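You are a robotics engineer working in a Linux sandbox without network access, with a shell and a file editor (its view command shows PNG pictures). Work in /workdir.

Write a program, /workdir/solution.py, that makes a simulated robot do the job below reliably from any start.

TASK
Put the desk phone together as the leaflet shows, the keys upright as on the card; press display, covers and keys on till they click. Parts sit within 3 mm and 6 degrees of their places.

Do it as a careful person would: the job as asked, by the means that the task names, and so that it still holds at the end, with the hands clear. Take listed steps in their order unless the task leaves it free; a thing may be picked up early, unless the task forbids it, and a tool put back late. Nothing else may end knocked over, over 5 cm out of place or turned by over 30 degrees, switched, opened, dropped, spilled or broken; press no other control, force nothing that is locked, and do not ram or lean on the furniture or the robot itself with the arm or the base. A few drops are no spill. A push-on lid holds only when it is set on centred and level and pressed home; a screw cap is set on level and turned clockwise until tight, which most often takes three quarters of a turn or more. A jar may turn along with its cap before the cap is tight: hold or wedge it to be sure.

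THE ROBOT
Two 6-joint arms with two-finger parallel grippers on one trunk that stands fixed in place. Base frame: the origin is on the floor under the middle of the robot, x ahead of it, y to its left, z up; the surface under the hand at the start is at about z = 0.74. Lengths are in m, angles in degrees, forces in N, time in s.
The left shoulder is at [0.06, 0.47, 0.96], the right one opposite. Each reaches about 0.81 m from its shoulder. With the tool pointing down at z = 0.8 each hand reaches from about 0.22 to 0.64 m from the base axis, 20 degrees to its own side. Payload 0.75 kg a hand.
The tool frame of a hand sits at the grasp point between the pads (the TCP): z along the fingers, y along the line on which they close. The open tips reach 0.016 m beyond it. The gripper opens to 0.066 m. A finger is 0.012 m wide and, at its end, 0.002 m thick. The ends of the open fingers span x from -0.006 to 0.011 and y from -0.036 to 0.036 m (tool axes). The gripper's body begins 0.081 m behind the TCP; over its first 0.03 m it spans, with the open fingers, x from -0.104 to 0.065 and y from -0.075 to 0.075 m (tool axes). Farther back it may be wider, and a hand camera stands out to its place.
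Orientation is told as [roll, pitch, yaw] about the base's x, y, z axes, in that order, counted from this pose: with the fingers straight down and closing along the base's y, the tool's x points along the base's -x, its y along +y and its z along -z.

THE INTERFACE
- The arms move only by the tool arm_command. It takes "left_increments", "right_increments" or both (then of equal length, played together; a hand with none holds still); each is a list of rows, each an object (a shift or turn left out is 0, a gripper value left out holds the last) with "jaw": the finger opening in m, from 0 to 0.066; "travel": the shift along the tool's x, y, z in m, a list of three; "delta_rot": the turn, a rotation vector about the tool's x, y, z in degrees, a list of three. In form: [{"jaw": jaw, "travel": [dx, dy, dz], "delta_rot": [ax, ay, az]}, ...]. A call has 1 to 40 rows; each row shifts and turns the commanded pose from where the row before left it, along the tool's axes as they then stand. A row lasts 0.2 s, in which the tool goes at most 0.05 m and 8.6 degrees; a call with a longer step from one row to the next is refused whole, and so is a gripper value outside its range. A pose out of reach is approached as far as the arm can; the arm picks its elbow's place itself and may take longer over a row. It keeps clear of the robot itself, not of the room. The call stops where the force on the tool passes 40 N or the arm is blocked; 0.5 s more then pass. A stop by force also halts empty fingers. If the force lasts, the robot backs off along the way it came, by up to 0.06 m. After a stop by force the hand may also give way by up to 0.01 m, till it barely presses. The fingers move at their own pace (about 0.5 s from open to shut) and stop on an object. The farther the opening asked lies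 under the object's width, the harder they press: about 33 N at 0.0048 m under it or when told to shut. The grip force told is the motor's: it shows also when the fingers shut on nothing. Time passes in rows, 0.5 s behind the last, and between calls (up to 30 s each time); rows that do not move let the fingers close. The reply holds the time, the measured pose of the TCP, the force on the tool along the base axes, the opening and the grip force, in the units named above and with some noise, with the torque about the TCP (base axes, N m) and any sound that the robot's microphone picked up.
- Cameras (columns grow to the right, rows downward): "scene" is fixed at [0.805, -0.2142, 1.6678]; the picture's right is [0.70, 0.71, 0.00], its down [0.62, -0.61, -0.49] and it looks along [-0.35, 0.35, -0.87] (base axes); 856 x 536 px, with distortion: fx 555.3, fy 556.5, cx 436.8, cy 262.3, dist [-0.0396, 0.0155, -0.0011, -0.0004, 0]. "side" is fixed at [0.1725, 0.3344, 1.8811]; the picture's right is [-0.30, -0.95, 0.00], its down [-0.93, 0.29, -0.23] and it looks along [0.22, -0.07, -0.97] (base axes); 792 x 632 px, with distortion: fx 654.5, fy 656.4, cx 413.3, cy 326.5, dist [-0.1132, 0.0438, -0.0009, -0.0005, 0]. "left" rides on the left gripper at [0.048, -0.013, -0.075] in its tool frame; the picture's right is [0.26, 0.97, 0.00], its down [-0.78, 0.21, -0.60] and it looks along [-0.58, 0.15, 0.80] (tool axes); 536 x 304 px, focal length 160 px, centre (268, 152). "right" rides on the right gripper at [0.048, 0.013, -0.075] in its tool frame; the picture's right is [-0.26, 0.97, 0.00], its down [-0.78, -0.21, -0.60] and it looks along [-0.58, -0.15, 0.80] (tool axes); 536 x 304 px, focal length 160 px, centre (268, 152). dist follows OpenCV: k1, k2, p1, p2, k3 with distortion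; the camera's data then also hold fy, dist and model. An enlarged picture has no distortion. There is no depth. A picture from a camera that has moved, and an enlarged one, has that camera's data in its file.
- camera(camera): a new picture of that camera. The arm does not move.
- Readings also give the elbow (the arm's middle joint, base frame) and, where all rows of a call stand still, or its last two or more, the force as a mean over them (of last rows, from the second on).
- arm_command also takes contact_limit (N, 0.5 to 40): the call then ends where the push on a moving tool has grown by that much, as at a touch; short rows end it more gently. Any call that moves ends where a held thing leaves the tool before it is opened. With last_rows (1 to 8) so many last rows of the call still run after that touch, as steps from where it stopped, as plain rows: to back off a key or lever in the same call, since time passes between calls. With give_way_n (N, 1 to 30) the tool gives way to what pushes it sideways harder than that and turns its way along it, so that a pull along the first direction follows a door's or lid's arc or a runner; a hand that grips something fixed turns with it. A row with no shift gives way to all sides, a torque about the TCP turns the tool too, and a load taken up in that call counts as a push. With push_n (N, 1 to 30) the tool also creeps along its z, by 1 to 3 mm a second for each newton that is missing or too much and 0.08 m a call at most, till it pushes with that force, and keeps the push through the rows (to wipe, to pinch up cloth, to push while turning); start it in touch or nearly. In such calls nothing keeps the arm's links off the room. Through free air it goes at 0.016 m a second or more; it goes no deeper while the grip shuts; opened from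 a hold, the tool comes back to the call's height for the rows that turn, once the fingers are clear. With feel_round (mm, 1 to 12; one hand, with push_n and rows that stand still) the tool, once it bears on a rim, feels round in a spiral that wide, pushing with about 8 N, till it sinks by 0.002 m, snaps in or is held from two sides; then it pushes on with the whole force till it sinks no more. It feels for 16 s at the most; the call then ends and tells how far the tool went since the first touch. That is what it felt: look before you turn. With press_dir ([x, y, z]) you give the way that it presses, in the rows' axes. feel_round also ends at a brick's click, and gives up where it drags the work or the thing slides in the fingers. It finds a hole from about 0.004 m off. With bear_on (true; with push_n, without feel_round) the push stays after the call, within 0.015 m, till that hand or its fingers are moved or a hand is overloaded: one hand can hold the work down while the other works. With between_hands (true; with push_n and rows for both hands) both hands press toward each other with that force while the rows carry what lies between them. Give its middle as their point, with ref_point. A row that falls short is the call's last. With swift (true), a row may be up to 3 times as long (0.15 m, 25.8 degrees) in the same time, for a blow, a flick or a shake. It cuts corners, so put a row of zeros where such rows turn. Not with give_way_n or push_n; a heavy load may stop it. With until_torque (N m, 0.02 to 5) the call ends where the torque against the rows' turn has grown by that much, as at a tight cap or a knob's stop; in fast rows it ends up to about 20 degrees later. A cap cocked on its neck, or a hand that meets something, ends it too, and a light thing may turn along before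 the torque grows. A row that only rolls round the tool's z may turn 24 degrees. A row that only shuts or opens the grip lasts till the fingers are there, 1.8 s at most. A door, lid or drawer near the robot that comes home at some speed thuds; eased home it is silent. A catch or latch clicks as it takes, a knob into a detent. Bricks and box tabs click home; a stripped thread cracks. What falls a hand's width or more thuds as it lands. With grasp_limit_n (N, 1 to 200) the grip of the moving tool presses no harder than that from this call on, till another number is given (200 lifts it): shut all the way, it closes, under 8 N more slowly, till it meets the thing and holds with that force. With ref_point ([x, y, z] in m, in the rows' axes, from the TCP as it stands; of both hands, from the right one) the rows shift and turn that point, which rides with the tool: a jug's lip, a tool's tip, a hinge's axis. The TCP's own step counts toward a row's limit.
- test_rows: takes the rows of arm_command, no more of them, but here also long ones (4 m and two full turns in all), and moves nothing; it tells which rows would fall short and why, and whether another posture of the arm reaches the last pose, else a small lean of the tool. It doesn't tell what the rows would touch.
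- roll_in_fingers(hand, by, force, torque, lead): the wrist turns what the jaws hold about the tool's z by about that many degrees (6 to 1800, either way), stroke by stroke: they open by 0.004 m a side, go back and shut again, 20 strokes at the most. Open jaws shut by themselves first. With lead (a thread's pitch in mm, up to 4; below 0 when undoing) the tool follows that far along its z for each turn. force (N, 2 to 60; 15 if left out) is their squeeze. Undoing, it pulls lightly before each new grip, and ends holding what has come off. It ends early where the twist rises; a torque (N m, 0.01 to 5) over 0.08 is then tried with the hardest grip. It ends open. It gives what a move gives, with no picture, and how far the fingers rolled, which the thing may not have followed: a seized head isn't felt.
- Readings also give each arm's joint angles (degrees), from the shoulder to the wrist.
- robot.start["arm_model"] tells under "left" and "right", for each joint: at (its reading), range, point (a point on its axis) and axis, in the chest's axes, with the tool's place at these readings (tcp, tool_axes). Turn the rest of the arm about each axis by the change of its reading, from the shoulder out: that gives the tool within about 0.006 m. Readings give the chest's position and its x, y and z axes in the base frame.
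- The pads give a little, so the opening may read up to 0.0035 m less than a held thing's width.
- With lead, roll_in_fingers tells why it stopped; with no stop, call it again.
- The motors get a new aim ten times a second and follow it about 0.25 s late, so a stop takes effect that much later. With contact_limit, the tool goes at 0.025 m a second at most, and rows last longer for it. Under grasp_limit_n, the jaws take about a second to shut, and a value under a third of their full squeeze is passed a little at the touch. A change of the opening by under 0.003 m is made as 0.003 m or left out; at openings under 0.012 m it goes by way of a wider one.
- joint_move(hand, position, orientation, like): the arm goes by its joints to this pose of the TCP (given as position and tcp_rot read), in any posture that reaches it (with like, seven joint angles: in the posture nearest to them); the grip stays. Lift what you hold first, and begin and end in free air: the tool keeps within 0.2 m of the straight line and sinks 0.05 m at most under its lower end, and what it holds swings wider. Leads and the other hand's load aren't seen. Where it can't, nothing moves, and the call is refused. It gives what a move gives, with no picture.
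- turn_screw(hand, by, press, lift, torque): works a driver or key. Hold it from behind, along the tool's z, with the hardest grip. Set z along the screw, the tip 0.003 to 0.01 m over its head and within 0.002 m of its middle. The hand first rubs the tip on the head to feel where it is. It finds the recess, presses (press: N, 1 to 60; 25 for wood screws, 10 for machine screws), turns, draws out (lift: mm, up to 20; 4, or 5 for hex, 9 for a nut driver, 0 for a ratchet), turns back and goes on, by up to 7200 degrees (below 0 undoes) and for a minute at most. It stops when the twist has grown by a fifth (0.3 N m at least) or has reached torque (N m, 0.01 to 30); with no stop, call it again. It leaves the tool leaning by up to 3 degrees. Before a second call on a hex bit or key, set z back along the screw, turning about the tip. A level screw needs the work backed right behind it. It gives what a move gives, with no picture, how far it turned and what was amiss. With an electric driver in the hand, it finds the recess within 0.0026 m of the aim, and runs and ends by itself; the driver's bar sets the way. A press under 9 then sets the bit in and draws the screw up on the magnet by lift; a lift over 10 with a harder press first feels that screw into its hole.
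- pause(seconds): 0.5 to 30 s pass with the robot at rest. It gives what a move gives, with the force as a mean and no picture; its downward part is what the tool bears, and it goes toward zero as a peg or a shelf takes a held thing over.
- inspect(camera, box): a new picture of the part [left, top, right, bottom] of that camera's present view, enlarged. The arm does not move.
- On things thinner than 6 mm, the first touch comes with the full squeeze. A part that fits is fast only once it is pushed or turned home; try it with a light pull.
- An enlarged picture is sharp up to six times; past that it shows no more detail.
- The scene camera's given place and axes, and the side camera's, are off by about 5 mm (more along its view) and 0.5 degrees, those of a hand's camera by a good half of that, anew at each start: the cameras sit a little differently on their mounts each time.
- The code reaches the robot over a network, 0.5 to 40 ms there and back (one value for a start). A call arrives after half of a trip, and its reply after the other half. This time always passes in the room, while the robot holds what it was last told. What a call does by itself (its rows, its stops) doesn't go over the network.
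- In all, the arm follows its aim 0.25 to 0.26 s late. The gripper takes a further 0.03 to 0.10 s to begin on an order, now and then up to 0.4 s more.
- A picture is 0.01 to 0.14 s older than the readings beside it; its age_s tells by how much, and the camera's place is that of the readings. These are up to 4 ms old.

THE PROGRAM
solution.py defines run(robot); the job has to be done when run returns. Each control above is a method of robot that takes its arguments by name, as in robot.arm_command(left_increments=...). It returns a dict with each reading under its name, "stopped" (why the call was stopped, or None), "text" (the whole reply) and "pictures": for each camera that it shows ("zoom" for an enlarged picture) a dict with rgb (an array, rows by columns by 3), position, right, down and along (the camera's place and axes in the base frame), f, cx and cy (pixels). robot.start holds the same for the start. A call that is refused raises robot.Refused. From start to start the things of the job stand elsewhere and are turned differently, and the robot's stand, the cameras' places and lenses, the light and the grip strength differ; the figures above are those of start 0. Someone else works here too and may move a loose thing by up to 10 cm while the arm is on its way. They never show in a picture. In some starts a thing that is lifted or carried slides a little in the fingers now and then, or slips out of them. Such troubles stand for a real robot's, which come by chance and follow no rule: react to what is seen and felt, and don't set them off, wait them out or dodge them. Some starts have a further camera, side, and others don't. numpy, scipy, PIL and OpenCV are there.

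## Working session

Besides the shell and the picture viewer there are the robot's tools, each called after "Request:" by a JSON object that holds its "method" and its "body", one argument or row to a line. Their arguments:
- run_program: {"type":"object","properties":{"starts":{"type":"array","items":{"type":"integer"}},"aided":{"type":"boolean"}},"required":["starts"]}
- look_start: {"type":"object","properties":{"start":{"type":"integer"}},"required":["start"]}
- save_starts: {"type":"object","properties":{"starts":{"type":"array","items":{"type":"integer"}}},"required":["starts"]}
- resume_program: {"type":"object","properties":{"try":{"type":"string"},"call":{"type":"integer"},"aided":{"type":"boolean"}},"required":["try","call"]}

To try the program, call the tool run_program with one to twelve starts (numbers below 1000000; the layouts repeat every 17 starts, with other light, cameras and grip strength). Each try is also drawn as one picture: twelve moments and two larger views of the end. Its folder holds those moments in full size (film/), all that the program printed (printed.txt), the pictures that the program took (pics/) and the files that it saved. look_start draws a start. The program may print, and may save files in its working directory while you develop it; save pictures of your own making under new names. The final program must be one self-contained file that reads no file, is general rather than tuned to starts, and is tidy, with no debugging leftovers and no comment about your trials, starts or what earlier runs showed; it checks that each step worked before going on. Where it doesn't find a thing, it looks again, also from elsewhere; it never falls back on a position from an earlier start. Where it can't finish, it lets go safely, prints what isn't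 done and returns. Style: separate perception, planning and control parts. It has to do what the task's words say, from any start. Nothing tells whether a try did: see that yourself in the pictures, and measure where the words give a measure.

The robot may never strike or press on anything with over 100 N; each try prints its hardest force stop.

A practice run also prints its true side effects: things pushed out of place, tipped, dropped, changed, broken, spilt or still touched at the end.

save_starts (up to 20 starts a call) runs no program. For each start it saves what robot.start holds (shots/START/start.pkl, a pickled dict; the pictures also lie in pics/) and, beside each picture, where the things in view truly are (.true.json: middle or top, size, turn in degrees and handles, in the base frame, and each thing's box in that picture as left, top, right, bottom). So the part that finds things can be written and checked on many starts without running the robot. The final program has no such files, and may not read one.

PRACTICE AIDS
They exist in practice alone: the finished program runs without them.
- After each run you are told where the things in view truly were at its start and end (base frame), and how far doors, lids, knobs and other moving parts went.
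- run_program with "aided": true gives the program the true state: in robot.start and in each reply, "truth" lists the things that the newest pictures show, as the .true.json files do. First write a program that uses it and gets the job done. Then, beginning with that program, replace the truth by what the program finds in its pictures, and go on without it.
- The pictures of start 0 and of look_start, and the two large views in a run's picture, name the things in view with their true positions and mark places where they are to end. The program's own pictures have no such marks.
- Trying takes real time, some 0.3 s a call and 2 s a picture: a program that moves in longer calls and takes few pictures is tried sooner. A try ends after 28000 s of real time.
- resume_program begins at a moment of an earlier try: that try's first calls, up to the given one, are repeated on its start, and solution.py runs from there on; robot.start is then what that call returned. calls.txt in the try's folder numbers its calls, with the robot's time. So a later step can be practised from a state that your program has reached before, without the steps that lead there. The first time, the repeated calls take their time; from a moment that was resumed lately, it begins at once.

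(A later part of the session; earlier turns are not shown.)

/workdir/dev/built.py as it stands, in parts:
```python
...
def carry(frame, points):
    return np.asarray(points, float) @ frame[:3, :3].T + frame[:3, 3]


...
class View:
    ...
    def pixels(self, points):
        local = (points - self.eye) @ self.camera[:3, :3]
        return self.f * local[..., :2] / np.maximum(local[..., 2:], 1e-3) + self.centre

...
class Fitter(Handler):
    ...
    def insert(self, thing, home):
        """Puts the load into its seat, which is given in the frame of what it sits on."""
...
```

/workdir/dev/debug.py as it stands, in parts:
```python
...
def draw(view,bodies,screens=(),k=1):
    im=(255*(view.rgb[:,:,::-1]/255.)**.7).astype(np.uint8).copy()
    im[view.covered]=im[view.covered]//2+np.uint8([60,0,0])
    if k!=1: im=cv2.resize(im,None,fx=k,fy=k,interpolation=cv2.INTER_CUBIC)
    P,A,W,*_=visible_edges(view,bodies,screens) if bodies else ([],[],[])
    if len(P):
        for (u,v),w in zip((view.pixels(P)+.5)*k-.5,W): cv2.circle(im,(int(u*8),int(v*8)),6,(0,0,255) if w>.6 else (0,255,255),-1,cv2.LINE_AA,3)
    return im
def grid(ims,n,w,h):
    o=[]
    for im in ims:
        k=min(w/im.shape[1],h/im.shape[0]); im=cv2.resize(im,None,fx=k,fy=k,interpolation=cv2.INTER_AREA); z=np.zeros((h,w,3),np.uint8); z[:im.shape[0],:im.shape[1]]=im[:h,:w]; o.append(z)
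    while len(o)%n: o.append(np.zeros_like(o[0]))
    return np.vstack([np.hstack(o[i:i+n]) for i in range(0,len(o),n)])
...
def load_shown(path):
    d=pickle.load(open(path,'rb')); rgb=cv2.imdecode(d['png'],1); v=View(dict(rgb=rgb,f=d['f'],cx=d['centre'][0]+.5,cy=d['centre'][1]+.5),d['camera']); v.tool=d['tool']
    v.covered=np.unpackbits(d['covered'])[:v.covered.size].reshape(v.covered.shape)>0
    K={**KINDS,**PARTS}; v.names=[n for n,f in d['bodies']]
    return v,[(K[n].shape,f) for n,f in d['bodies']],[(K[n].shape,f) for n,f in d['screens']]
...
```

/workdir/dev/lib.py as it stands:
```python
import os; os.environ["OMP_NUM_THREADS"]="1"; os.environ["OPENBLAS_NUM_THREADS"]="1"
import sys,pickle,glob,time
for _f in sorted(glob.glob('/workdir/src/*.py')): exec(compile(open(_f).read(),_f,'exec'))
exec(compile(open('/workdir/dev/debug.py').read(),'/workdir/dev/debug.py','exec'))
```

Request:
{"method": "run_program", "body": {
  "starts": [39,40,41,42,43,44,45,46,47,48],
  "aided": true
}}

```text
start 39: the program ran to its end; ended at 1271 s after 998 calls; force stops 0; side effects: none; picture: runs/025_start39/film.png
truly, at the start (base frame, m): phone tub middle [0.428, 0.218, 0.752], turned -87.0 degrees; circuit board middle [0.356, 0.427, 0.751], turned -90.0 degrees; phone speaker middle [0.351, 0.046, 0.748], turned -75.0 degrees; hook plunger middle [0.272, 0.29, 0.757], turned 169.0 degrees; spare handset middle [0.447, -0.251, 0.758], turned -166.0 degrees; phone display middle [0.291, 0.119, 0.75], turned -89.0 degrees; cradle cover middle [0.415, 0.662, 0.749], turned 160.0 degrees; keypad cover middle [0.574, 0.563, 0.746], turned -178.0 degrees; eight keycap middle [0.292, 0.044, 0.747], turned -75.0 degrees; star keycap middle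 [0.291, 0.234, 0.747], turned -159.0 degrees; three keycap middle [0.645, 0.099, 0.747], turned 172.0 degrees; five keycap middle [0.492, 0.369, 0.747], turned -158.0 degrees; pound keycap middle [0.241, 0.235, 0.747], turned -80.0 degrees; one keycap middle [0.586, 0.166, 0.747], turned 120.0 degrees; seven keycap middle [0.257, -0.118, 0.747], turned 138.0 degrees; zero keycap middle [0.551, 0.062, 0.747], turned 169.0 degrees
truly, at the end (base frame, m): phone tub middle [0.434, 0.225, 0.752], turned -86.0 degrees; circuit board middle [0.437, 0.196, 0.76], turned -86.0 degrees; phone speaker middle [0.402, 0.299, 0.754], turned 110.0 degrees; hook plunger middle [0.449, 0.302, 0.763], turned 94.0 degrees; spare handset middle [0.43, 0.301, 0.787], turned -87.0 degrees; phone display middle [0.492, 0.199, 0.761], turned 94.0 degrees; cradle cover middle [0.43, 0.301, 0.768], turned -87.0 degrees; keypad cover middle [0.436, 0.196, 0.766], turned -86.0 degrees; eight keycap middle [0.393, 0.205, 0.772], turned -86.0 degrees; star keycap middle [0.368, 0.23, 0.772], turned -87.0 degrees; three keycap middle [0.44, 0.182, 0.772], turned -87.0 degrees; five keycap middle [0.416, 0.207, 0.772], turned -87.0 degrees; pound keycap middle [0.371, 0.178, 0.772], turned -87.0 degrees; one keycap middle [0.437, 0.234, 0.772], turned -87.0 degrees; seven keycap middle [0.391, 0.231, 0.772], turned -86.0 degrees; zero keycap middle [0.37, 0.204, 0.772], turned -87.0 degrees
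Setback with the cradle cover: the cradle cover does not click in
Setback with the key #: the key # is not in its seat
The phone is put together.
calls 998 t=1271 feel 6 fingertips 4 relays 5 cpu 135

start 40: the program ran to its end; ended at 1234 s after 904 calls; force stops 0; side effects: none; picture: runs/025_start40/film.png
truly, at the start (base frame, m): phone tub middle [0.465, 0.248, 0.752], turned 0.0 degrees; circuit board middle [0.327, 0.475, 0.751], turned -92.0 degrees; phone speaker middle [0.314, 0.351, 0.748], turned -48.0 degrees; hook plunger middle [0.328, 0.19, 0.757], turned -147.0 degrees; spare handset middle [0.297, -0.173, 0.758], turned 18.0 degrees; phone display middle [0.423, -0.093, 0.75], turned 180.0 degrees; cradle cover middle [0.367, 0.685, 0.749], turned 179.0 degrees; keypad cover middle [0.57, 0.51, 0.746], turned 4.0 degrees; eight keycap middle [0.502, -0.004, 0.747], turned 13.0 degrees; star keycap middle [0.313, 0.125, 0.747], turned 72.0 degrees; three keycap middle [0.381, -0.215, 0.747], turned 130.0 degrees; five keycap middle [0.628, 0.259, 0.747], turned 98.0 degrees; pound keycap middle [0.288, -0.057, 0.747], turned 176.0 degrees; one keycap middle [0.627, -0.017, 0.747], turned -81.0 degrees; seven keycap middle [0.601, -0.141, 0.747], turned 139.0 degrees; zero keycap middle [0.555, -0.114, 0.747], turned -145.0 degrees
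truly, at the end (base frame, m): phone tub middle [0.443, 0.264, 0.752], turned -6.0 degrees; circuit board middle [0.472, 0.261, 0.76], turned -6.0 degrees; phone speaker middle [0.365, 0.244, 0.754], turned 9.0 degrees; hook plunger middle [0.37, 0.292, 0.763], turned 174.0 degrees; spare handset middle [0.368, 0.272, 0.787], turned -6.0 degrees; phone display middle [0.478, 0.315, 0.761], turned 174.0 degrees; cradle cover middle [0.368, 0.272, 0.768], turned -6.0 degrees; keypad cover middle [0.472, 0.261, 0.766], turned -6.0 degrees; eight keycap middle [0.456, 0.219, 0.772], turned -5.0 degrees; star keycap middle [0.428, 0.198, 0.772], turned 175.0 degrees; three keycap middle [0.487, 0.262, 0.772], turned -6.0 degrees; five keycap middle [0.458, 0.242, 0.772], turned -6.0 degrees; pound keycap middle [0.479, 0.193, 0.772], turned 176.0 degrees; one keycap middle [0.435, 0.267, 0.772], turned -6.0 degrees; seven keycap middle [0.43, 0.221, 0.772], turned -5.0 degrees; zero keycap middle [0.454, 0.196, 0.772], turned -4.0 degrees
Setback with the key 7: the key 7 is not where it was
The phone is put together.
calls 904 t=1234 feel 11 fingertips 1 relays 5 cpu 113

start 41: the program ran to its end; ended at 1349 s after 984 calls; force stops 0; side effects: none; picture: runs/025_start41/film.png
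truly, at the start (base frame, m): phone tub middle [0.494, 0.063, 0.752], turned -89.0 degrees; circuit board middle [0.415, 0.282, 0.751], turned -90.0 degrees; phone speaker middle [0.415, -0.089, 0.748], turned 164.0 degrees; hook plunger middle [0.357, -0.046, 0.757], turned 13.0 degrees; spare handset middle [0.48, -0.267, 0.758], turned 103.0 degrees; phone display middle [0.303, -0.085, 0.75], turned -98.0 degrees; cradle cover middle [0.367, 0.52, 0.749], turned 166.0 degrees; keypad cover middle [0.641, 0.417, 0.746], turned 169.0 degrees; eight keycap middle [0.565, -0.156, 0.747], turned 167.0 degrees; star keycap middle [0.307, -0.31, 0.747], turned -16.0 degrees; three keycap middle [0.558, -0.354, 0.747], turned 101.0 degrees; five keycap middle [0.679, 0.114, 0.747], turned 149.0 degrees; pound keycap middle [0.351, 0.004, 0.747], turned -111.0 degrees; one keycap middle [0.366, 0.056, 0.747], turned -97.0 degrees; seven keycap middle [0.314, 0.165, 0.747], turned 154.0 degrees; zero keycap middle [0.669, -0.222, 0.747], turned -109.0 degrees
truly, at the end (base frame, m): phone tub middle [0.465, 0.108, 0.752], turned -81.0 degrees; circuit board middle [0.469, 0.08, 0.76], turned -81.0 degrees; phone speaker middle [0.425, 0.179, 0.754], turned 114.0 degrees; hook plunger middle [0.473, 0.187, 0.763], turned 99.0 degrees; spare handset middle [0.453, 0.183, 0.787], turned -81.0 degrees; phone display middle [0.523, 0.089, 0.761], turned -81.0 degrees; cradle cover middle [0.453, 0.183, 0.768], turned -81.0 degrees; keypad cover middle [0.47, 0.08, 0.766], turned -81.0 degrees; eight keycap middle [0.424, 0.085, 0.772], turned -81.0 degrees; star keycap middle [0.397, 0.106, 0.772], turned 101.0 degrees; three keycap middle [0.474, 0.066, 0.772], turned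 -81.0 degrees; five keycap middle [0.447, 0.088, 0.772], turned -81.0 degrees; pound keycap middle [0.406, 0.055, 0.772], turned -81.0 degrees; one keycap middle [0.465, 0.118, 0.772], turned -81.0 degrees; seven keycap middle [0.42, 0.11, 0.772], turned -80.0 degrees; zero keycap middle [0.402, 0.081, 0.772], turned -80.0 degrees
Setback with the speaker: the speaker is not where it was
The phone is put together.
calls 984 t=1349 feel 11 fingertips 1 relays 7 cpu 111

start 42: the program ran to its end; ended at 1176 s after 915 calls; force stops 0; side effects: none; picture: runs/025_start42/film.png
truly, at the start (base frame, m): phone tub middle [0.502, 0.171, 0.752], turned -90.0 degrees; circuit board middle [0.393, 0.404, 0.751], turned -89.0 degrees; phone speaker middle [0.316, 0.284, 0.748], turned 6.0 degrees; hook plunger middle [0.682, 0.08, 0.757], turned 43.0 degrees; spare handset middle [0.434, -0.233, 0.758], turned -90.0 degrees; phone display middle [0.343, 0.097, 0.75], turned -96.0 degrees; cradle cover middle [0.434, 0.618, 0.749], turned 103.0 degrees; keypad cover middle [0.617, 0.414, 0.746], turned -171.0 degrees; eight keycap middle [0.307, 0.224, 0.747], turned -167.0 degrees; star keycap middle [0.289, 0.003, 0.747], turned 113.0 degrees; three keycap middle [0.668, 0.151, 0.747], turned 176.0 degrees; five keycap middle [0.559, -0.079, 0.747], turned -38.0 degrees; pound keycap middle [0.354, -0.091, 0.747], turned -65.0 degrees; one keycap middle [0.638, 0.06, 0.747], turned 36.0 degrees; seven keycap middle [0.395, -0.019, 0.747], turned -116.0 degrees; zero keycap middle [0.375, 0.218, 0.747], turned 90.0 degrees
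truly, at the end (base frame, m): phone tub middle [0.509, 0.173, 0.752], turned -89.0 degrees; circuit board middle [0.51, 0.145, 0.76], turned -89.0 degrees; phone speaker middle [0.479, 0.248, 0.754], turned 126.0 degrees; hook plunger middle [0.527, 0.249, 0.763], turned 91.0 degrees; spare handset middle [0.507, 0.249, 0.787], turned -89.0 degrees; phone display middle [0.565, 0.146, 0.761], turned -89.0 degrees; cradle cover middle [0.508, 0.249, 0.768], turned -89.0 degrees; keypad cover middle [0.51, 0.144, 0.766], turned -89.0 degrees; eight keycap middle [0.467, 0.156, 0.772], turned -89.0 degrees; star keycap middle [0.443, 0.181, 0.772], turned -89.0 degrees; three keycap middle [0.513, 0.131, 0.772], turned -89.0 degrees; five keycap middle [0.49, 0.156, 0.772], turned -89.0 degrees; pound keycap middle [0.444, 0.129, 0.772], turned -89.0 degrees; one keycap middle [0.512, 0.183, 0.772], turned -89.0 degrees; seven keycap middle [0.466, 0.182, 0.772], turned -88.0 degrees; zero keycap middle [0.444, 0.155, 0.772], turned -89.0 degrees
The phone is put together.
calls 915 t=1176 feel 4 fingertips 1 relays 7 cpu 115

start 43: the program ran to its end; ended at 1180 s after 882 calls; force stops 0; side effects: none; picture: runs/025_start43/film.png
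truly, at the start (base frame, m): phone tub middle [0.45, 0.207, 0.752], turned -90.0 degrees; circuit board middle [0.325, 0.409, 0.751], turned -87.0 degrees; phone speaker middle [0.262, 0.201, 0.748], turned 136.0 degrees; hook plunger middle [0.304, 0.281, 0.757], turned -152.0 degrees; spare handset middle [0.606, 0.047, 0.758], turned 168.0 degrees; phone display middle [0.314, -0.19, 0.75], turned -14.0 degrees; cradle cover middle [0.291, 0.595, 0.749], turned 26.0 degrees; keypad cover middle [0.547, 0.587, 0.746], turned 157.0 degrees; eight keycap middle [0.36, -0.056, 0.747], turned -93.0 degrees; star keycap middle [0.457, -0.087, 0.747], turned -106.0 degrees; three keycap middle [0.376, 0.031, 0.747], turned 159.0 degrees; five keycap middle [0.612, 0.243, 0.747], turned -94.0 degrees; pound keycap middle [0.255, 0.026, 0.747], turned -98.0 degrees; one keycap middle [0.507, -0.104, 0.747], turned 101.0 degrees; seven keycap middle [0.366, -0.123, 0.747], turned 15.0 degrees; zero keycap middle [0.444, 0.018, 0.747], turned 138.0 degrees
truly, at the end (base frame, m): phone tub middle [0.451, 0.215, 0.752], turned -89.0 degrees; circuit board middle [0.452, 0.186, 0.76], turned -89.0 degrees; phone speaker middle [0.421, 0.291, 0.754], turned -132.0 degrees; hook plunger middle [0.469, 0.292, 0.763], turned -89.0 degrees; spare handset middle [0.449, 0.291, 0.787], turned -89.0 degrees; phone display middle [0.507, 0.188, 0.761], turned -89.0 degrees; cradle cover middle [0.449, 0.291, 0.768], turned -89.0 degrees; keypad cover middle [0.451, 0.186, 0.766], turned -89.0 degrees; eight keycap middle [0.408, 0.197, 0.772], turned -88.0 degrees; star keycap middle [0.384, 0.222, 0.772], turned -89.0 degrees; three keycap middle [0.454, 0.172, 0.772],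 turned -89.0 degrees; five keycap middle [0.431, 0.198, 0.772], turned -88.0 degrees; pound keycap middle [0.385, 0.17, 0.772], turned 92.0 degrees; one keycap middle [0.453, 0.224, 0.772], turned -89.0 degrees; seven keycap middle [0.407, 0.223, 0.772], turned -89.0 degrees; zero keycap middle [0.385, 0.196, 0.772], turned -89.0 degrees
Setback with the display: the display is not where it was
The phone is put together.
calls 882 t=1180 feel 6 fingertips 1 relays 7 cpu 123

start 44: the program ran to its end; ended at 1415 s after 967 calls; force stops 0; side effects: none; picture: runs/025_start44/film.png
truly, at the start (base frame, m): phone tub middle [0.457, 0.078, 0.752], turned -94.0 degrees; circuit board middle [0.363, 0.322, 0.751], turned -93.0 degrees; phone speaker middle [0.254, 0.123, 0.748], turned -89.0 degrees; hook plunger middle [0.309, 0.053, 0.757], turned 123.0 degrees; spare handset middle [0.363, -0.288, 0.758], turned -169.0 degrees; phone display middle [0.295, -0.048, 0.75], turned 75.0 degrees; cradle cover middle [0.345, 0.537, 0.749], turned 136.0 degrees; keypad cover middle [0.589, 0.375, 0.746], turned 4.0 degrees; eight keycap middle [0.276, 0.202, 0.747], turned 175.0 degrees; star keycap middle [0.63, -0.074, 0.747], turned 166.0 degrees; three keycap middle [0.594, -0.213, 0.747], turned 1.0 degrees; five keycap middle [0.369, -0.106, 0.747], turned -92.0 degrees; pound keycap middle [0.451, -0.13, 0.747], turned 89.0 degrees; one keycap middle [0.258, -0.181, 0.747], turned -98.0 degrees; seven keycap middle [0.409, -0.074, 0.747], turned 79.0 degrees; zero keycap middle [0.571, -0.281, 0.747], turned 107.0 degrees
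truly, at the end (base frame, m): phone tub middle [0.465, 0.087, 0.752], turned -94.0 degrees; circuit board middle [0.464, 0.058, 0.76], turned -94.0 degrees; phone speaker middle [0.442, 0.164, 0.754], turned 1.0 degrees; hook plunger middle [0.49, 0.161, 0.763], turned -94.0 degrees; spare handset middle [0.471, 0.163, 0.787], turned -94.0 degrees; phone display middle [0.519, 0.054, 0.761], turned 86.0 degrees; cradle cover middle [0.47, 0.162, 0.768], turned -94.0 degrees; keypad cover middle [0.463, 0.057, 0.766], turned -94.0 degrees; eight keycap middle [0.421, 0.073, 0.772], turned -95.0 degrees; star keycap middle [0.4, 0.1, 0.772], turned 86.0 degrees; three keycap middle [0.465, 0.044, 0.772], turned -93.0 degrees; five keycap middle [0.444, 0.071, 0.772], turned -94.0 degrees; pound keycap middle [0.396, 0.048, 0.772], turned -94.0 degrees; one keycap middle [0.469, 0.096, 0.772], turned -94.0 degrees; seven keycap middle [0.423, 0.099, 0.772], turned -94.0 degrees; zero keycap middle [0.398, 0.074, 0.772], turned -94.0 degrees
Setback with the key #: the key # is not in its seat
The phone is put together.
calls 967 t=1415 feel 11 fingertips 1 relays 6 cpu 153

start 45: the program ran to its end; ended at 1147 s after 892 calls; force stops 0; side effects: none; picture: runs/025_start45/film.png
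truly, at the start (base frame, m): phone tub middle [0.479, 0.127, 0.752], turned -86.0 degrees; circuit board middle [0.376, 0.37, 0.751], turned -12.0 degrees; phone speaker middle [0.343, 0.132, 0.748], turned -166.0 degrees; hook plunger middle [0.642, 0.264, 0.757], turned 36.0 degrees; spare handset middle [0.384, -0.22, 0.758], turned -140.0 degrees; phone display middle [0.307, 0.042, 0.75], turned -89.0 degrees; cradle cover middle [0.433, 0.602, 0.749], turned 9.0 degrees; keypad cover middle [0.589, 0.439, 0.746], turned 1.0 degrees; eight keycap middle [0.544, -0.148, 0.747], turned -16.0 degrees; star keycap middle [0.529, -0.071, 0.747], turned 158.0 degrees; three keycap middle [0.457, -0.114, 0.747], turned -65.0 degrees; five keycap middle [0.619, -0.048, 0.747], turned -164.0 degrees; pound keycap middle [0.46, -0.017, 0.747], turned 108.0 degrees; one keycap middle [0.344, -0.097, 0.747], turned 94.0 degrees; seven keycap middle [0.322, 0.219, 0.747], turned -22.0 degrees; zero keycap middle [0.477, -0.073, 0.747], turned -29.0 degrees
truly, at the end (base frame, m): phone tub middle [0.49, 0.131, 0.752], turned -85.0 degrees; circuit board middle [0.493, 0.102, 0.76], turned -85.0 degrees; phone speaker middle [0.455, 0.204, 0.754], turned -162.0 degrees; hook plunger middle [0.503, 0.209, 0.763], turned 95.0 degrees; spare handset middle [0.484, 0.206, 0.787], turned -85.0 degrees; phone display middle [0.548, 0.107, 0.761], turned -85.0 degrees; cradle cover middle [0.484, 0.207, 0.768], turned -85.0 degrees; keypad cover middle [0.493, 0.102, 0.766], turned -85.0 degrees; eight keycap middle [0.449, 0.111, 0.772], turned -85.0 degrees; star keycap middle [0.424, 0.135, 0.772], turned 95.0 degrees; three keycap middle [0.497, 0.089, 0.772], turned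 -85.0 degrees; five keycap middle [0.472, 0.113, 0.772], turned -85.0 degrees; pound keycap middle [0.428, 0.083, 0.772], turned 95.0 degrees; one keycap middle [0.492, 0.141, 0.772], turned -85.0 degrees; seven keycap middle [0.447, 0.137, 0.772], turned -85.0 degrees; zero keycap middle [0.426, 0.109, 0.772], turned -85.0 degrees
The phone is put together.
calls 892 t=1147 feel 9 fingertips 1 relays 7 cpu 104

start 46: the program ran to its end; ended at 1152 s after 866 calls; force stops 1, the hardest at 40 N; side effects: none; picture: runs/025_start46/film.png
truly, at the start (base frame, m): phone tub middle [0.555, 0.265, 0.752], turned 93.0 degrees; circuit board middle [0.382, 0.501, 0.751], turned -98.0 degrees; phone speaker middle [0.317, 0.294, 0.748], turned 172.0 degrees; hook plunger middle [0.304, 0.358, 0.757], turned -110.0 degrees; spare handset middle [0.442, -0.186, 0.758], turned 84.0 degrees; phone display middle [0.346, 0.158, 0.75], turned -73.0 degrees; cradle cover middle [0.4, 0.702, 0.749], turned 48.0 degrees; keypad cover middle [0.63, 0.525, 0.746], turned -1.0 degrees; eight keycap middle [0.338, -0.063, 0.747], turned -137.0 degrees; star keycap middle [0.479, -0.027, 0.747], turned -100.0 degrees; three keycap middle [0.647, -0.127, 0.747], turned -150.0 degrees; five keycap middle [0.684, 0.256, 0.747], turned -134.0 degrees; pound keycap middle [0.562, 0.081, 0.747], turned 135.0 degrees; one keycap middle [0.557, 0.122, 0.747], turned -2.0 degrees; seven keycap middle [0.41, 0.095, 0.747], turned 112.0 degrees; zero keycap middle [0.389, -0.006, 0.747], turned 147.0 degrees
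truly, at the end (base frame, m): phone tub middle [0.543, 0.259, 0.752], turned 91.0 degrees; circuit board middle [0.542, 0.287, 0.76], turned 91.0 degrees; phone speaker middle [0.572, 0.183, 0.754], turned -39.0 degrees; spare handset middle [0.543, 0.183, 0.787], turned 91.0 degrees; phone display middle [0.487, 0.287, 0.761], turned 91.0 degrees; cradle cover middle [0.544, 0.183, 0.768], turned 91.0 degrees; keypad cover middle [0.542, 0.288, 0.767], turned 91.0 degrees; eight keycap middle [0.586, 0.276, 0.772], turned 90.0 degrees; star keycap middle [0.609, 0.25, 0.773], turned -89.0 degrees; three keycap middle [0.54, 0.301, 0.772], turned 90.0 degrees; five keycap middle [0.563, 0.276, 0.772], turned 90.0 degrees; pound keycap middle [0.609, 0.302, 0.772], turned 91.0 degrees; one keycap middle [0.54, 0.249, 0.772], turned 90.0 degrees; seven keycap middle [0.586, 0.25, 0.772], turned 91.0 degrees; zero keycap middle [0.609, 0.276, 0.772], turned 91.0 degrees; four keycap middle [0.563, 0.25, 0.772], turned 90.0 degrees
Setback with the key 8: the key 8 is not in its seat
The phone is put together.
calls 866 t=1152 feel 7 fingertips 1 relays 4 cpu 126

start 47: the program ran to its end; ended at 942 s after 769 calls; force stops 0; side effects: none; picture: runs/025_start47/film.png
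truly, at the start (base frame, m): phone tub middle [0.51, 0.315, 0.752], turned -88.0 degrees; circuit board middle [0.401, 0.529, 0.751], turned -85.0 degrees; phone speaker middle [0.344, 0.343, 0.748], turned 102.0 degrees; hook plunger middle [0.644, 0.43, 0.757], turned -80.0 degrees; spare handset middle [0.545, -0.104, 0.758], turned -36.0 degrees; phone display middle [0.407, -0.019, 0.75], turned -47.0 degrees; cradle cover middle [0.388, 0.717, 0.749], turned -136.0 degrees; keypad cover middle [0.597, 0.566, 0.746], turned -4.0 degrees; eight keycap middle [0.492, 0.174, 0.747], turned -92.0 degrees; star keycap middle [0.376, 0.124, 0.747], turned -164.0 degrees; three keycap middle [0.616, 0.157, 0.747], turned 0.0 degrees; five keycap middle [0.364, 0.262, 0.747], turned -122.0 degrees; pound keycap middle [0.525, 0.026, 0.747], turned 109.0 degrees; one keycap middle [0.571, 0.095, 0.747], turned 114.0 degrees; seven keycap middle [0.308, 0.108, 0.747], turned -59.0 degrees; zero keycap middle [0.67, 0.356, 0.747], turned -148.0 degrees
truly, at the end (base frame, m): phone tub middle [0.516, 0.315, 0.752], turned -87.0 degrees; circuit board middle [0.518, 0.286, 0.76], turned -87.0 degrees; phone speaker middle [0.484, 0.39, 0.754], turned -1.0 degrees; hook plunger middle [0.532, 0.392, 0.763], turned -87.0 degrees; spare handset middle [0.512, 0.391, 0.787], turned -87.0 degrees; phone display middle [0.573, 0.288, 0.761], turned -87.0 degrees; cradle cover middle [0.512, 0.391, 0.768], turned -87.0 degrees; keypad cover middle [0.517, 0.286, 0.766], turned -87.0 degrees; eight keycap middle [0.474, 0.295, 0.772], turned -87.0 degrees; star keycap middle [0.45, 0.32, 0.772], turned -88.0 degrees; three keycap middle [0.521, 0.272, 0.772], turned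 -87.0 degrees; five keycap middle [0.497, 0.297, 0.772], turned -88.0 degrees; pound keycap middle [0.452, 0.268, 0.772], turned 93.0 degrees; one keycap middle [0.519, 0.324, 0.772], turned -87.0 degrees; seven keycap middle [0.473, 0.321, 0.772], turned -87.0 degrees; zero keycap middle [0.451, 0.294, 0.772], turned -87.0 degrees
Setback with the speaker: the speaker is not where it was
The phone is put together.
calls 769 t=942 feel 6 fingertips 1 relays 2 cpu 103

start 48: the program ran to its end; ended at 1126 s after 865 calls; force stops 0; side effects: none; picture: runs/025_start48/film.png
truly, at the start (base frame, m): phone tub middle [0.495, 0.25, 0.752], turned -90.0 degrees; circuit board middle [0.388, 0.511, 0.751], turned -3.0 degrees; phone speaker middle [0.374, 0.033, 0.748], turned 143.0 degrees; hook plunger middle [0.345, 0.089, 0.757], turned -104.0 degrees; spare handset middle [0.38, -0.152, 0.758], turned 178.0 degrees; phone display middle [0.329, 0.165, 0.75], turned -131.0 degrees; cradle cover middle [0.445, 0.694, 0.749], turned 106.0 degrees; keypad cover middle [0.602, 0.513, 0.746], turned -102.0 degrees; eight keycap middle [0.442, 0.063, 0.747], turned -118.0 degrees; star keycap middle [0.662, 0.294, 0.747], turned -11.0 degrees; three keycap middle [0.505, 0.03, 0.747], turned 69.0 degrees; five keycap middle [0.409, 0.11, 0.747], turned 108.0 degrees; pound keycap middle [0.456, -0.073, 0.747], turned -83.0 degrees; one keycap middle [0.306, 0.372, 0.747], turned -162.0 degrees; seven keycap middle [0.685, 0.369, 0.747], turned 139.0 degrees; zero keycap middle [0.537, 0.091, 0.747], turned 53.0 degrees
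truly, at the end (base frame, m): phone tub middle [0.485, 0.258, 0.752], turned -91.0 degrees; circuit board middle [0.484, 0.23, 0.76], turned -91.0 degrees; phone speaker middle [0.458, 0.335, 0.754], turned 52.0 degrees; hook plunger middle [0.505, 0.334, 0.763], turned -91.0 degrees; spare handset middle [0.485, 0.334, 0.787], turned -91.0 degrees; phone display middle [0.539, 0.229, 0.761], turned 89.0 degrees; cradle cover middle [0.486, 0.334, 0.768], turned -91.0 degrees; keypad cover middle [0.484, 0.229, 0.766], turned -91.0 degrees; eight keycap middle [0.441, 0.242, 0.772], turned -91.0 degrees; star keycap middle [0.419, 0.269, 0.772], turned 89.0 degrees; three keycap middle [0.487, 0.216, 0.772], turned -92.0 degrees; five keycap middle [0.464, 0.242, 0.772], turned -91.0 degrees; pound keycap middle [0.418, 0.217, 0.772], turned -91.0 degrees; one keycap middle [0.487, 0.268, 0.772], turned -92.0 degrees; seven keycap middle [0.442, 0.268, 0.772], turned -91.0 degrees; zero keycap middle [0.418, 0.243, 0.772], turned -91.0 degrees
Setback with the key 7: the key 7 is not in its seat
Setback with the key #: the key # can't be fitted as it is held
The phone is put together.
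calls 865 t=1126 feel 7 fingertips 1 relays 3 cpu 125
```

```bash
cd /workdir; g(){ awk -v a=$2 -v b=$3 '$1>=a && $1<=b' runs/025_start$1/log.txt | grep -vE "group|play|read|down \[|lying" | cut -c1-175; }; for s in 39 44 46 48; do grep -H TROUBLE runs/025_start$s/log.txt | cut -c6-; done; n=$(grep -m1 TROUBLE runs/025_start39/log.txt | cut -d' ' -f1); g 39 $((n-85)) $((n+50)) | grep -vE "phone|near|lined|held"
```

```text
025_start39/log.txt:327 TROUBLE the cradle cover does not click in 
025_start39/log.txt:901 TROUBLE the key # is not in its seat 
025_start44/log.txt:850 TROUBLE the key # is not in its seat 
025_start46/log.txt:622 TROUBLE the key 8 is not in its seat 
025_start48/log.txt:567 TROUBLE the key 7 is not in its seat 
025_start48/log.txt:778 TROUBLE the key # can't be fitted as it is held 
242 SEAT speaker 0.8 [-0.5 -0.2 -0.6|-0.4 1.2 0.0] TRUE [-76.1 -27.8] yaw -165 tilt 0 z [ 6. 23.]
244 SEAT plunger 0.81 [-0.3 -0.1 0.4|-0.2 -0.0 -0.3] TRUE [-75.7  21.3] yaw 179 tilt 0 z [ 6. 41.]
244 PLAN cradle cover left home cost 4.4 w58 lean 0 at [413. 657.] yaw -110
246     reverse 0.57
254 grip cradle cover open 66.0 [-0.2 -1.1  0.7] [ 0.2 -0.3  0. ] gap 57.5
267   sunk [0.1 3.9 2.6|1.4 -0.2 -0.1] height 2.6 TRUE [-76.   2.] yaw 0 tilt 2 z [19. 43.]
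274   pushes 7 [14.1 -7.5 31.3] False
279 SEAT cradle cover 0.79 [0.7 2.3 4.0|0.4 0.4 -0.0] TRUE [-76.   2.] yaw 0 tilt 2 z [19. 42.]
285   fingertips left [-0.9 -0.1 -0.6|0.1 -0.6 -0.1]
292   pushes 7 [ 6.9 -5.6 32.8] False
301   fingertips left [-0.9 -0.3 -0.5|-0.1 -0.5 -0.0]
308   pushes 7 [10.9 -3.8 33.4] False
317   fingertips left [-0.6 0.2 -0.4|-0.0 -0.4 0.1]
325   pushes 8 [12.7 -7.4 34.7] False
327 TROUBLE the cradle cover does not click in 
327 == checkpoint trouble0 t=395
327 PLAN cradle cover left home cost 4.9 w58 lean 0 at [422. 294.] yaw 3
329     reverse 0.55
337 grip cradle cover open 66.0 [1.3 0.9 0.8] [-0.5  0.7  0.2] gap 57.2
342 set down left 2.4 [0.4 0.7 0.4|-0.1 0.1 -0.0]
347 SEAT speaker 0.8 [-0.2 0.0 -0.6|-0.2 1.2 -0.0] TRUE [-75.6 -29.1] yaw -163 tilt 0 z [ 6. 23.]
349 SEAT plunger 0.78 [-0.3 -0.0 0.9|-0.0 0.3 -0.2] TRUE [-76.1  20. ] yaw -180 tilt 0 z [ 6. 41.]
349 PLAN cradle cover left home cost 4.6 w58 lean 0 at [432. 449.] yaw 90
351     reverse 0.57
356 grip cradle cover open 66.0 [ 0.9  0.1 -0.1] [ 0.1  0.  -0.1] gap 57.5
374   sunk [0.1 0.4 0.7|0.0 -0.1 0.4] height 0.7 TRUE [-76.1  -0. ] yaw 0 tilt 0 z [20. 39.]
375   ! heard: snap
375   pushes 1 [-1.2 -1.8 12.8] True
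```

```bash
cd /workdir; g(){ awk -v a=$2 -v b=$3 '$1>=a && $1<=b' runs/025_start$1/log.txt | grep -vE "group|play|read|lying|phone|near|== " | cut -c1-165; }; for s in 39 44 46 48; do n=$(grep -m1 "not in its seat" runs/025_start$s/log.txt | cut -d' ' -f1); p=$(grep PLAN runs/025_start$s/log.txt | awk -v n=$n '$1<n{x=$1}END{print x}'); echo "--- $s"; g $s $p $((n+18)) | grep -vE "down \[" | tail -19; done
```

```text
--- 39
862 SEAT key 0 0.83 [0.0 -0.1 2.0|0.2 -0.1 0.0] TRUE [ 17.6 -66. ] yaw 0 tilt 0 z [24. 39.]
862 PLAN key # left home cost 8.1 w19 lean 20 at [239. 230.] yaw 11
872 grip key # open 37 [ 0.1 -0.1 -0.9] [-0.1 -0.1  0.1] gap 18.2
875 held key # 0.71 [-0.7 3.5 -2.6|10.2 -0.1 0.1]
878 held key # 0.79 [-0.1 0.0 -0.2|0.5 0.0 -0.2]
884   lined up [1.8 1.0 11.6|0.4 -0.6 -0.0]
887 held key # 0.7 [-0.0 -0.0 -0.3|0.1 0.1 -0.0]
887   sunk [0.9 -2.5 3.7|-0.3 -0.1 -0.3] height 3.7 TRUE [ 45.4 -70.5] yaw 0 tilt 11 z [32. 50.]
896   pushes 9 [-2.5 -1.9 32.2] False
901 SEAT key # 0.29 [1.4 -2.6 -0.3|0.4 0.1 1.0] TRUE [ 44.3 -72.4] yaw 8 tilt 41 z [24. 49.]
901 SEAT key # 0.65 [0.7 22.6 4.2|0.5 -1.3 0.1] TRUE [ 44.3 -72.4] yaw 8 tilt 41 z [24. 49.]
901 TROUBLE the key # is not in its seat 
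909 RUM wide key # [367. 175.] 45 4 views: 0.78 ev 105 at [360.3 172.3 776.5] up [-2.  6.  8.] 300407 | TRUE (([363., 178., 776.]), 41, ([24., 49.]))
917 RUM close key # key # [367. 175.] 45 4 views: 0.73 ev 97 at [360.2 172.6 776.2] up [-2.  6.  8.] [(0.74), (0.74), (0.73), (0.73), (0.6), (0.6), (0.58), (0.58), (
917 PLAN key # left home cost 9.0 w19 lean 0 at [365. 175.] yaw 9
--- 44
810 SEAT key 0 0.74 [-0.1 -0.0 1.2|-0.2 -0.1 0.0] TRUE [ 16.4 -65.2] yaw 0 tilt 0 z [24. 39.]
810 PLAN key # right home cost 9.3 w16 lean 20 at [ 452. -131.] yaw -90
821 grip key # open 34 [-1.9 -2.   0.1] [ 0.4 -0.5 -0.2] gap 15.1
824 held key # 0.73 [2.8 -1.0 -6.2|0.2 -5.6 -0.1]
827 held key # 0.76 [0.0 -0.1 -0.4|-0.0 0.0 0.0]
833   lined up [-0.0 2.6 11.1|0.3 0.8 -0.4]
837 held key # 0.68 [0.2 0.1 1.0|-0.0 -0.9 0.2]
837   sunk [-1.8 1.2 1.5|0.3 -0.5 0.3] height 1.5 TRUE [ 39.4 -64. ] yaw -180 tilt 6 z [32. 49.]
845   pushes 8 [11.5 14.9 31.8] False
850 SEAT key # 0.46 [-8.1 -0.2 0.1|-0.2 -1.2 -0.3] TRUE [ 38.5 -65.1] yaw -180 tilt 32 z [24. 47.]
850 SEAT key # 0.67 [0.9 23.0 5.1|1.3 -5.7 -0.8] TRUE [ 38.5 -65.1] yaw -180 tilt 32 z [24. 47.]
850 TROUBLE the key # is not in its seat 
860 RUM wide key # [398.  46.] 45 4 views: 0.80 ev 105 at [398.   50.3 776.2] up [5. 0. 8.] 300076 | TRUE (([398.,  50., 776.]), 32, ([24., 47.]))
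--- 46
586 SEAT key 7 0.79 [0.4 -0.2 1.5|0.4 -0.9 0.5] TRUE [ -9.5 -43.7] yaw 0 tilt 0 z [24. 39.]
586 PLAN key 8 left home cost 13.1 w16 lean -10 at [334. -61.] yaw -137
595 grip key 8 open 34 [ 0.8 -0.3  0.7] [0.1 0.1 0.1] gap 15.5
598 held key 8 0.8 [-0.2 -0.0 0.8|-0.1 2.7 0.4]
601 held key 8 0.84 [-0.2 -0.0 0.7|-0.1 -1.3 0.1]
602   lined up [-0.7 -1.7 11.6|0.1 0.2 -0.1]
605 held key 8 0.82 [-0.0 -0.1 0.1|0.1 -0.1 0.3]
605   sunk [-0.7 -2.5 8.2|-0.3 0.2 0.1] height 8.2 TRUE [ 16.4 -45.6] yaw -1 tilt 1 z [32. 47.]
605   feel
606   ! stopped in row 2 (left hand): it sank and bears again, or is held from two sides; the commanded pose is now the measured one
607 held key 8 0.82 [0.0 0.1 0.0|0.3 0.1 -0.1]
607   sunk [1.1 -10.2 1.1|-2.3 1.2 -0.5] height 1.4 TRUE [ 18.  -56.7] yaw -1 tilt 2 z [25. 40.]
617   pushes 9 [-0.6 -0.3  4.5] False
622 SEAT key 8 0.33 [-3.6 3.8 0.6|0.7 0.6 0.3] TRUE [ 17.  -56.3] yaw 0 tilt 0 z [24. 39.]
622 SEAT key 8 0.83 [-0.2 -12.7 3.0|0.9 -0.7 0.4] TRUE [ 17.  -56.3] yaw 0 tilt 0 z [24. 39.]
622 TROUBLE the key 8 is not in its seat 
632 RUM wide key 8 [584. 276.] 45 4 views: 0.83 ev 108 at [596.8 277.3 772.4] up [-0. -0. 10.] 313045 | TRUE (([597., 277., 771.]), 0, ([24., 39.]))
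640 RUM close key 8 key 8 [584. 276.] 45 4 views: 0.79 ev 115 at [596.9 277.2 772.2] up [ 0. -0. 10.] [(0.79), (0.79), (0.78), (0.78), (0.65), (0.65), (0.64), (0.64)
640 PLAN key 8 left home cost 9.6 w16 lean 0 at [597. 277.] yaw 91
--- 48
519 SEAT key 6 0.85 [0.6 0.1 1.4|0.3 0.5 -0.3] 
519 PLAN key 7 left home cost 10.3 w16 lean 20 at [688. 370.] yaw 140
529     again -2.0
536 grip key 7 open 34 [-1.7 -0.6 -0.4] [ 0.   0.  -0.1] gap 15.4
539 held key 7 0.76 [2.7 0.7 -6.7|-0.2 -5.4 0.1]
542 held key 7 0.77 [0.2 0.1 -0.3|0.0 -0.7 0.1]
548   lined up [2.3 1.5 12.1|0.8 -0.8 0.3]
552 held key 7 0.79 [0.3 -0.0 -0.0|0.0 -1.3 0.0]
552   sunk [0.4 0.6 2.6|0.2 -1.3 -0.0] height 2.6 TRUE [-10.7 -42.8] yaw -1 tilt 7 z [32. 49.]
562   pushes 9 [ 5.1 -0.7 30.1] False
567 SEAT key 7 0.6 [-8.1 -1.1 0.4|0.3 -0.7 0.0] TRUE [-12.8 -44.8] yaw -1 tilt 31 z [24. 48.]
567 TROUBLE the key 7 is not in its seat 
575 RUM wide key 7 [453. 265.] 45 4 views: 0.82 ev 132 at [452.1 269.3 776.3] up [5. 1. 9.] 315166 | TRUE (([448., 268., 776.]), 31, ([24., 48.]))
583 RUM close key 7 key 7 [453. 265.] 45 4 views: 0.81 ev 134 at [452.2 269.1 776.2] up [5. 1. 9.] [(0.82), (0.82), (0.81), (0.81), (0.71), (0.71), (0.68), (0.68), (
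583 PLAN key 7 left home cost 7.5 w16 lean 0 at [453. 265.] yaw 92
```

```bash
cd /workdir; python3 - <<'E'
import sys; sys.path.insert(0,'dev')
from lib import *
ims=[]
for p in ('44/dbg/0824','48/dbg/0539','39/dbg/0875','44/dbg/0837'):
    v,b,s=load_shown(f'runs/025_start{p}_held.pkl'); im=draw(v,b,k=2); c=v.pixels(carry(b[0][1],b[0][0].middle))*2
    x,y=int(np.clip(c[0]-230,0,im.shape[1]-460)),int(np.clip(c[1]-200,0,im.shape[0]-400)); ims.append(im[y:y+400,x:x+460]); 
    raw=cv2.resize(v.rgb[:,:,::-1],None,fx=2,fy=2,interpolation=cv2.INTER_CUBIC); ims.append(raw[y:y+400,x:x+460])
cv2.imwrite('view/t.jpg',grid(ims,4,460,400))
E
```

```text
(no output)
```

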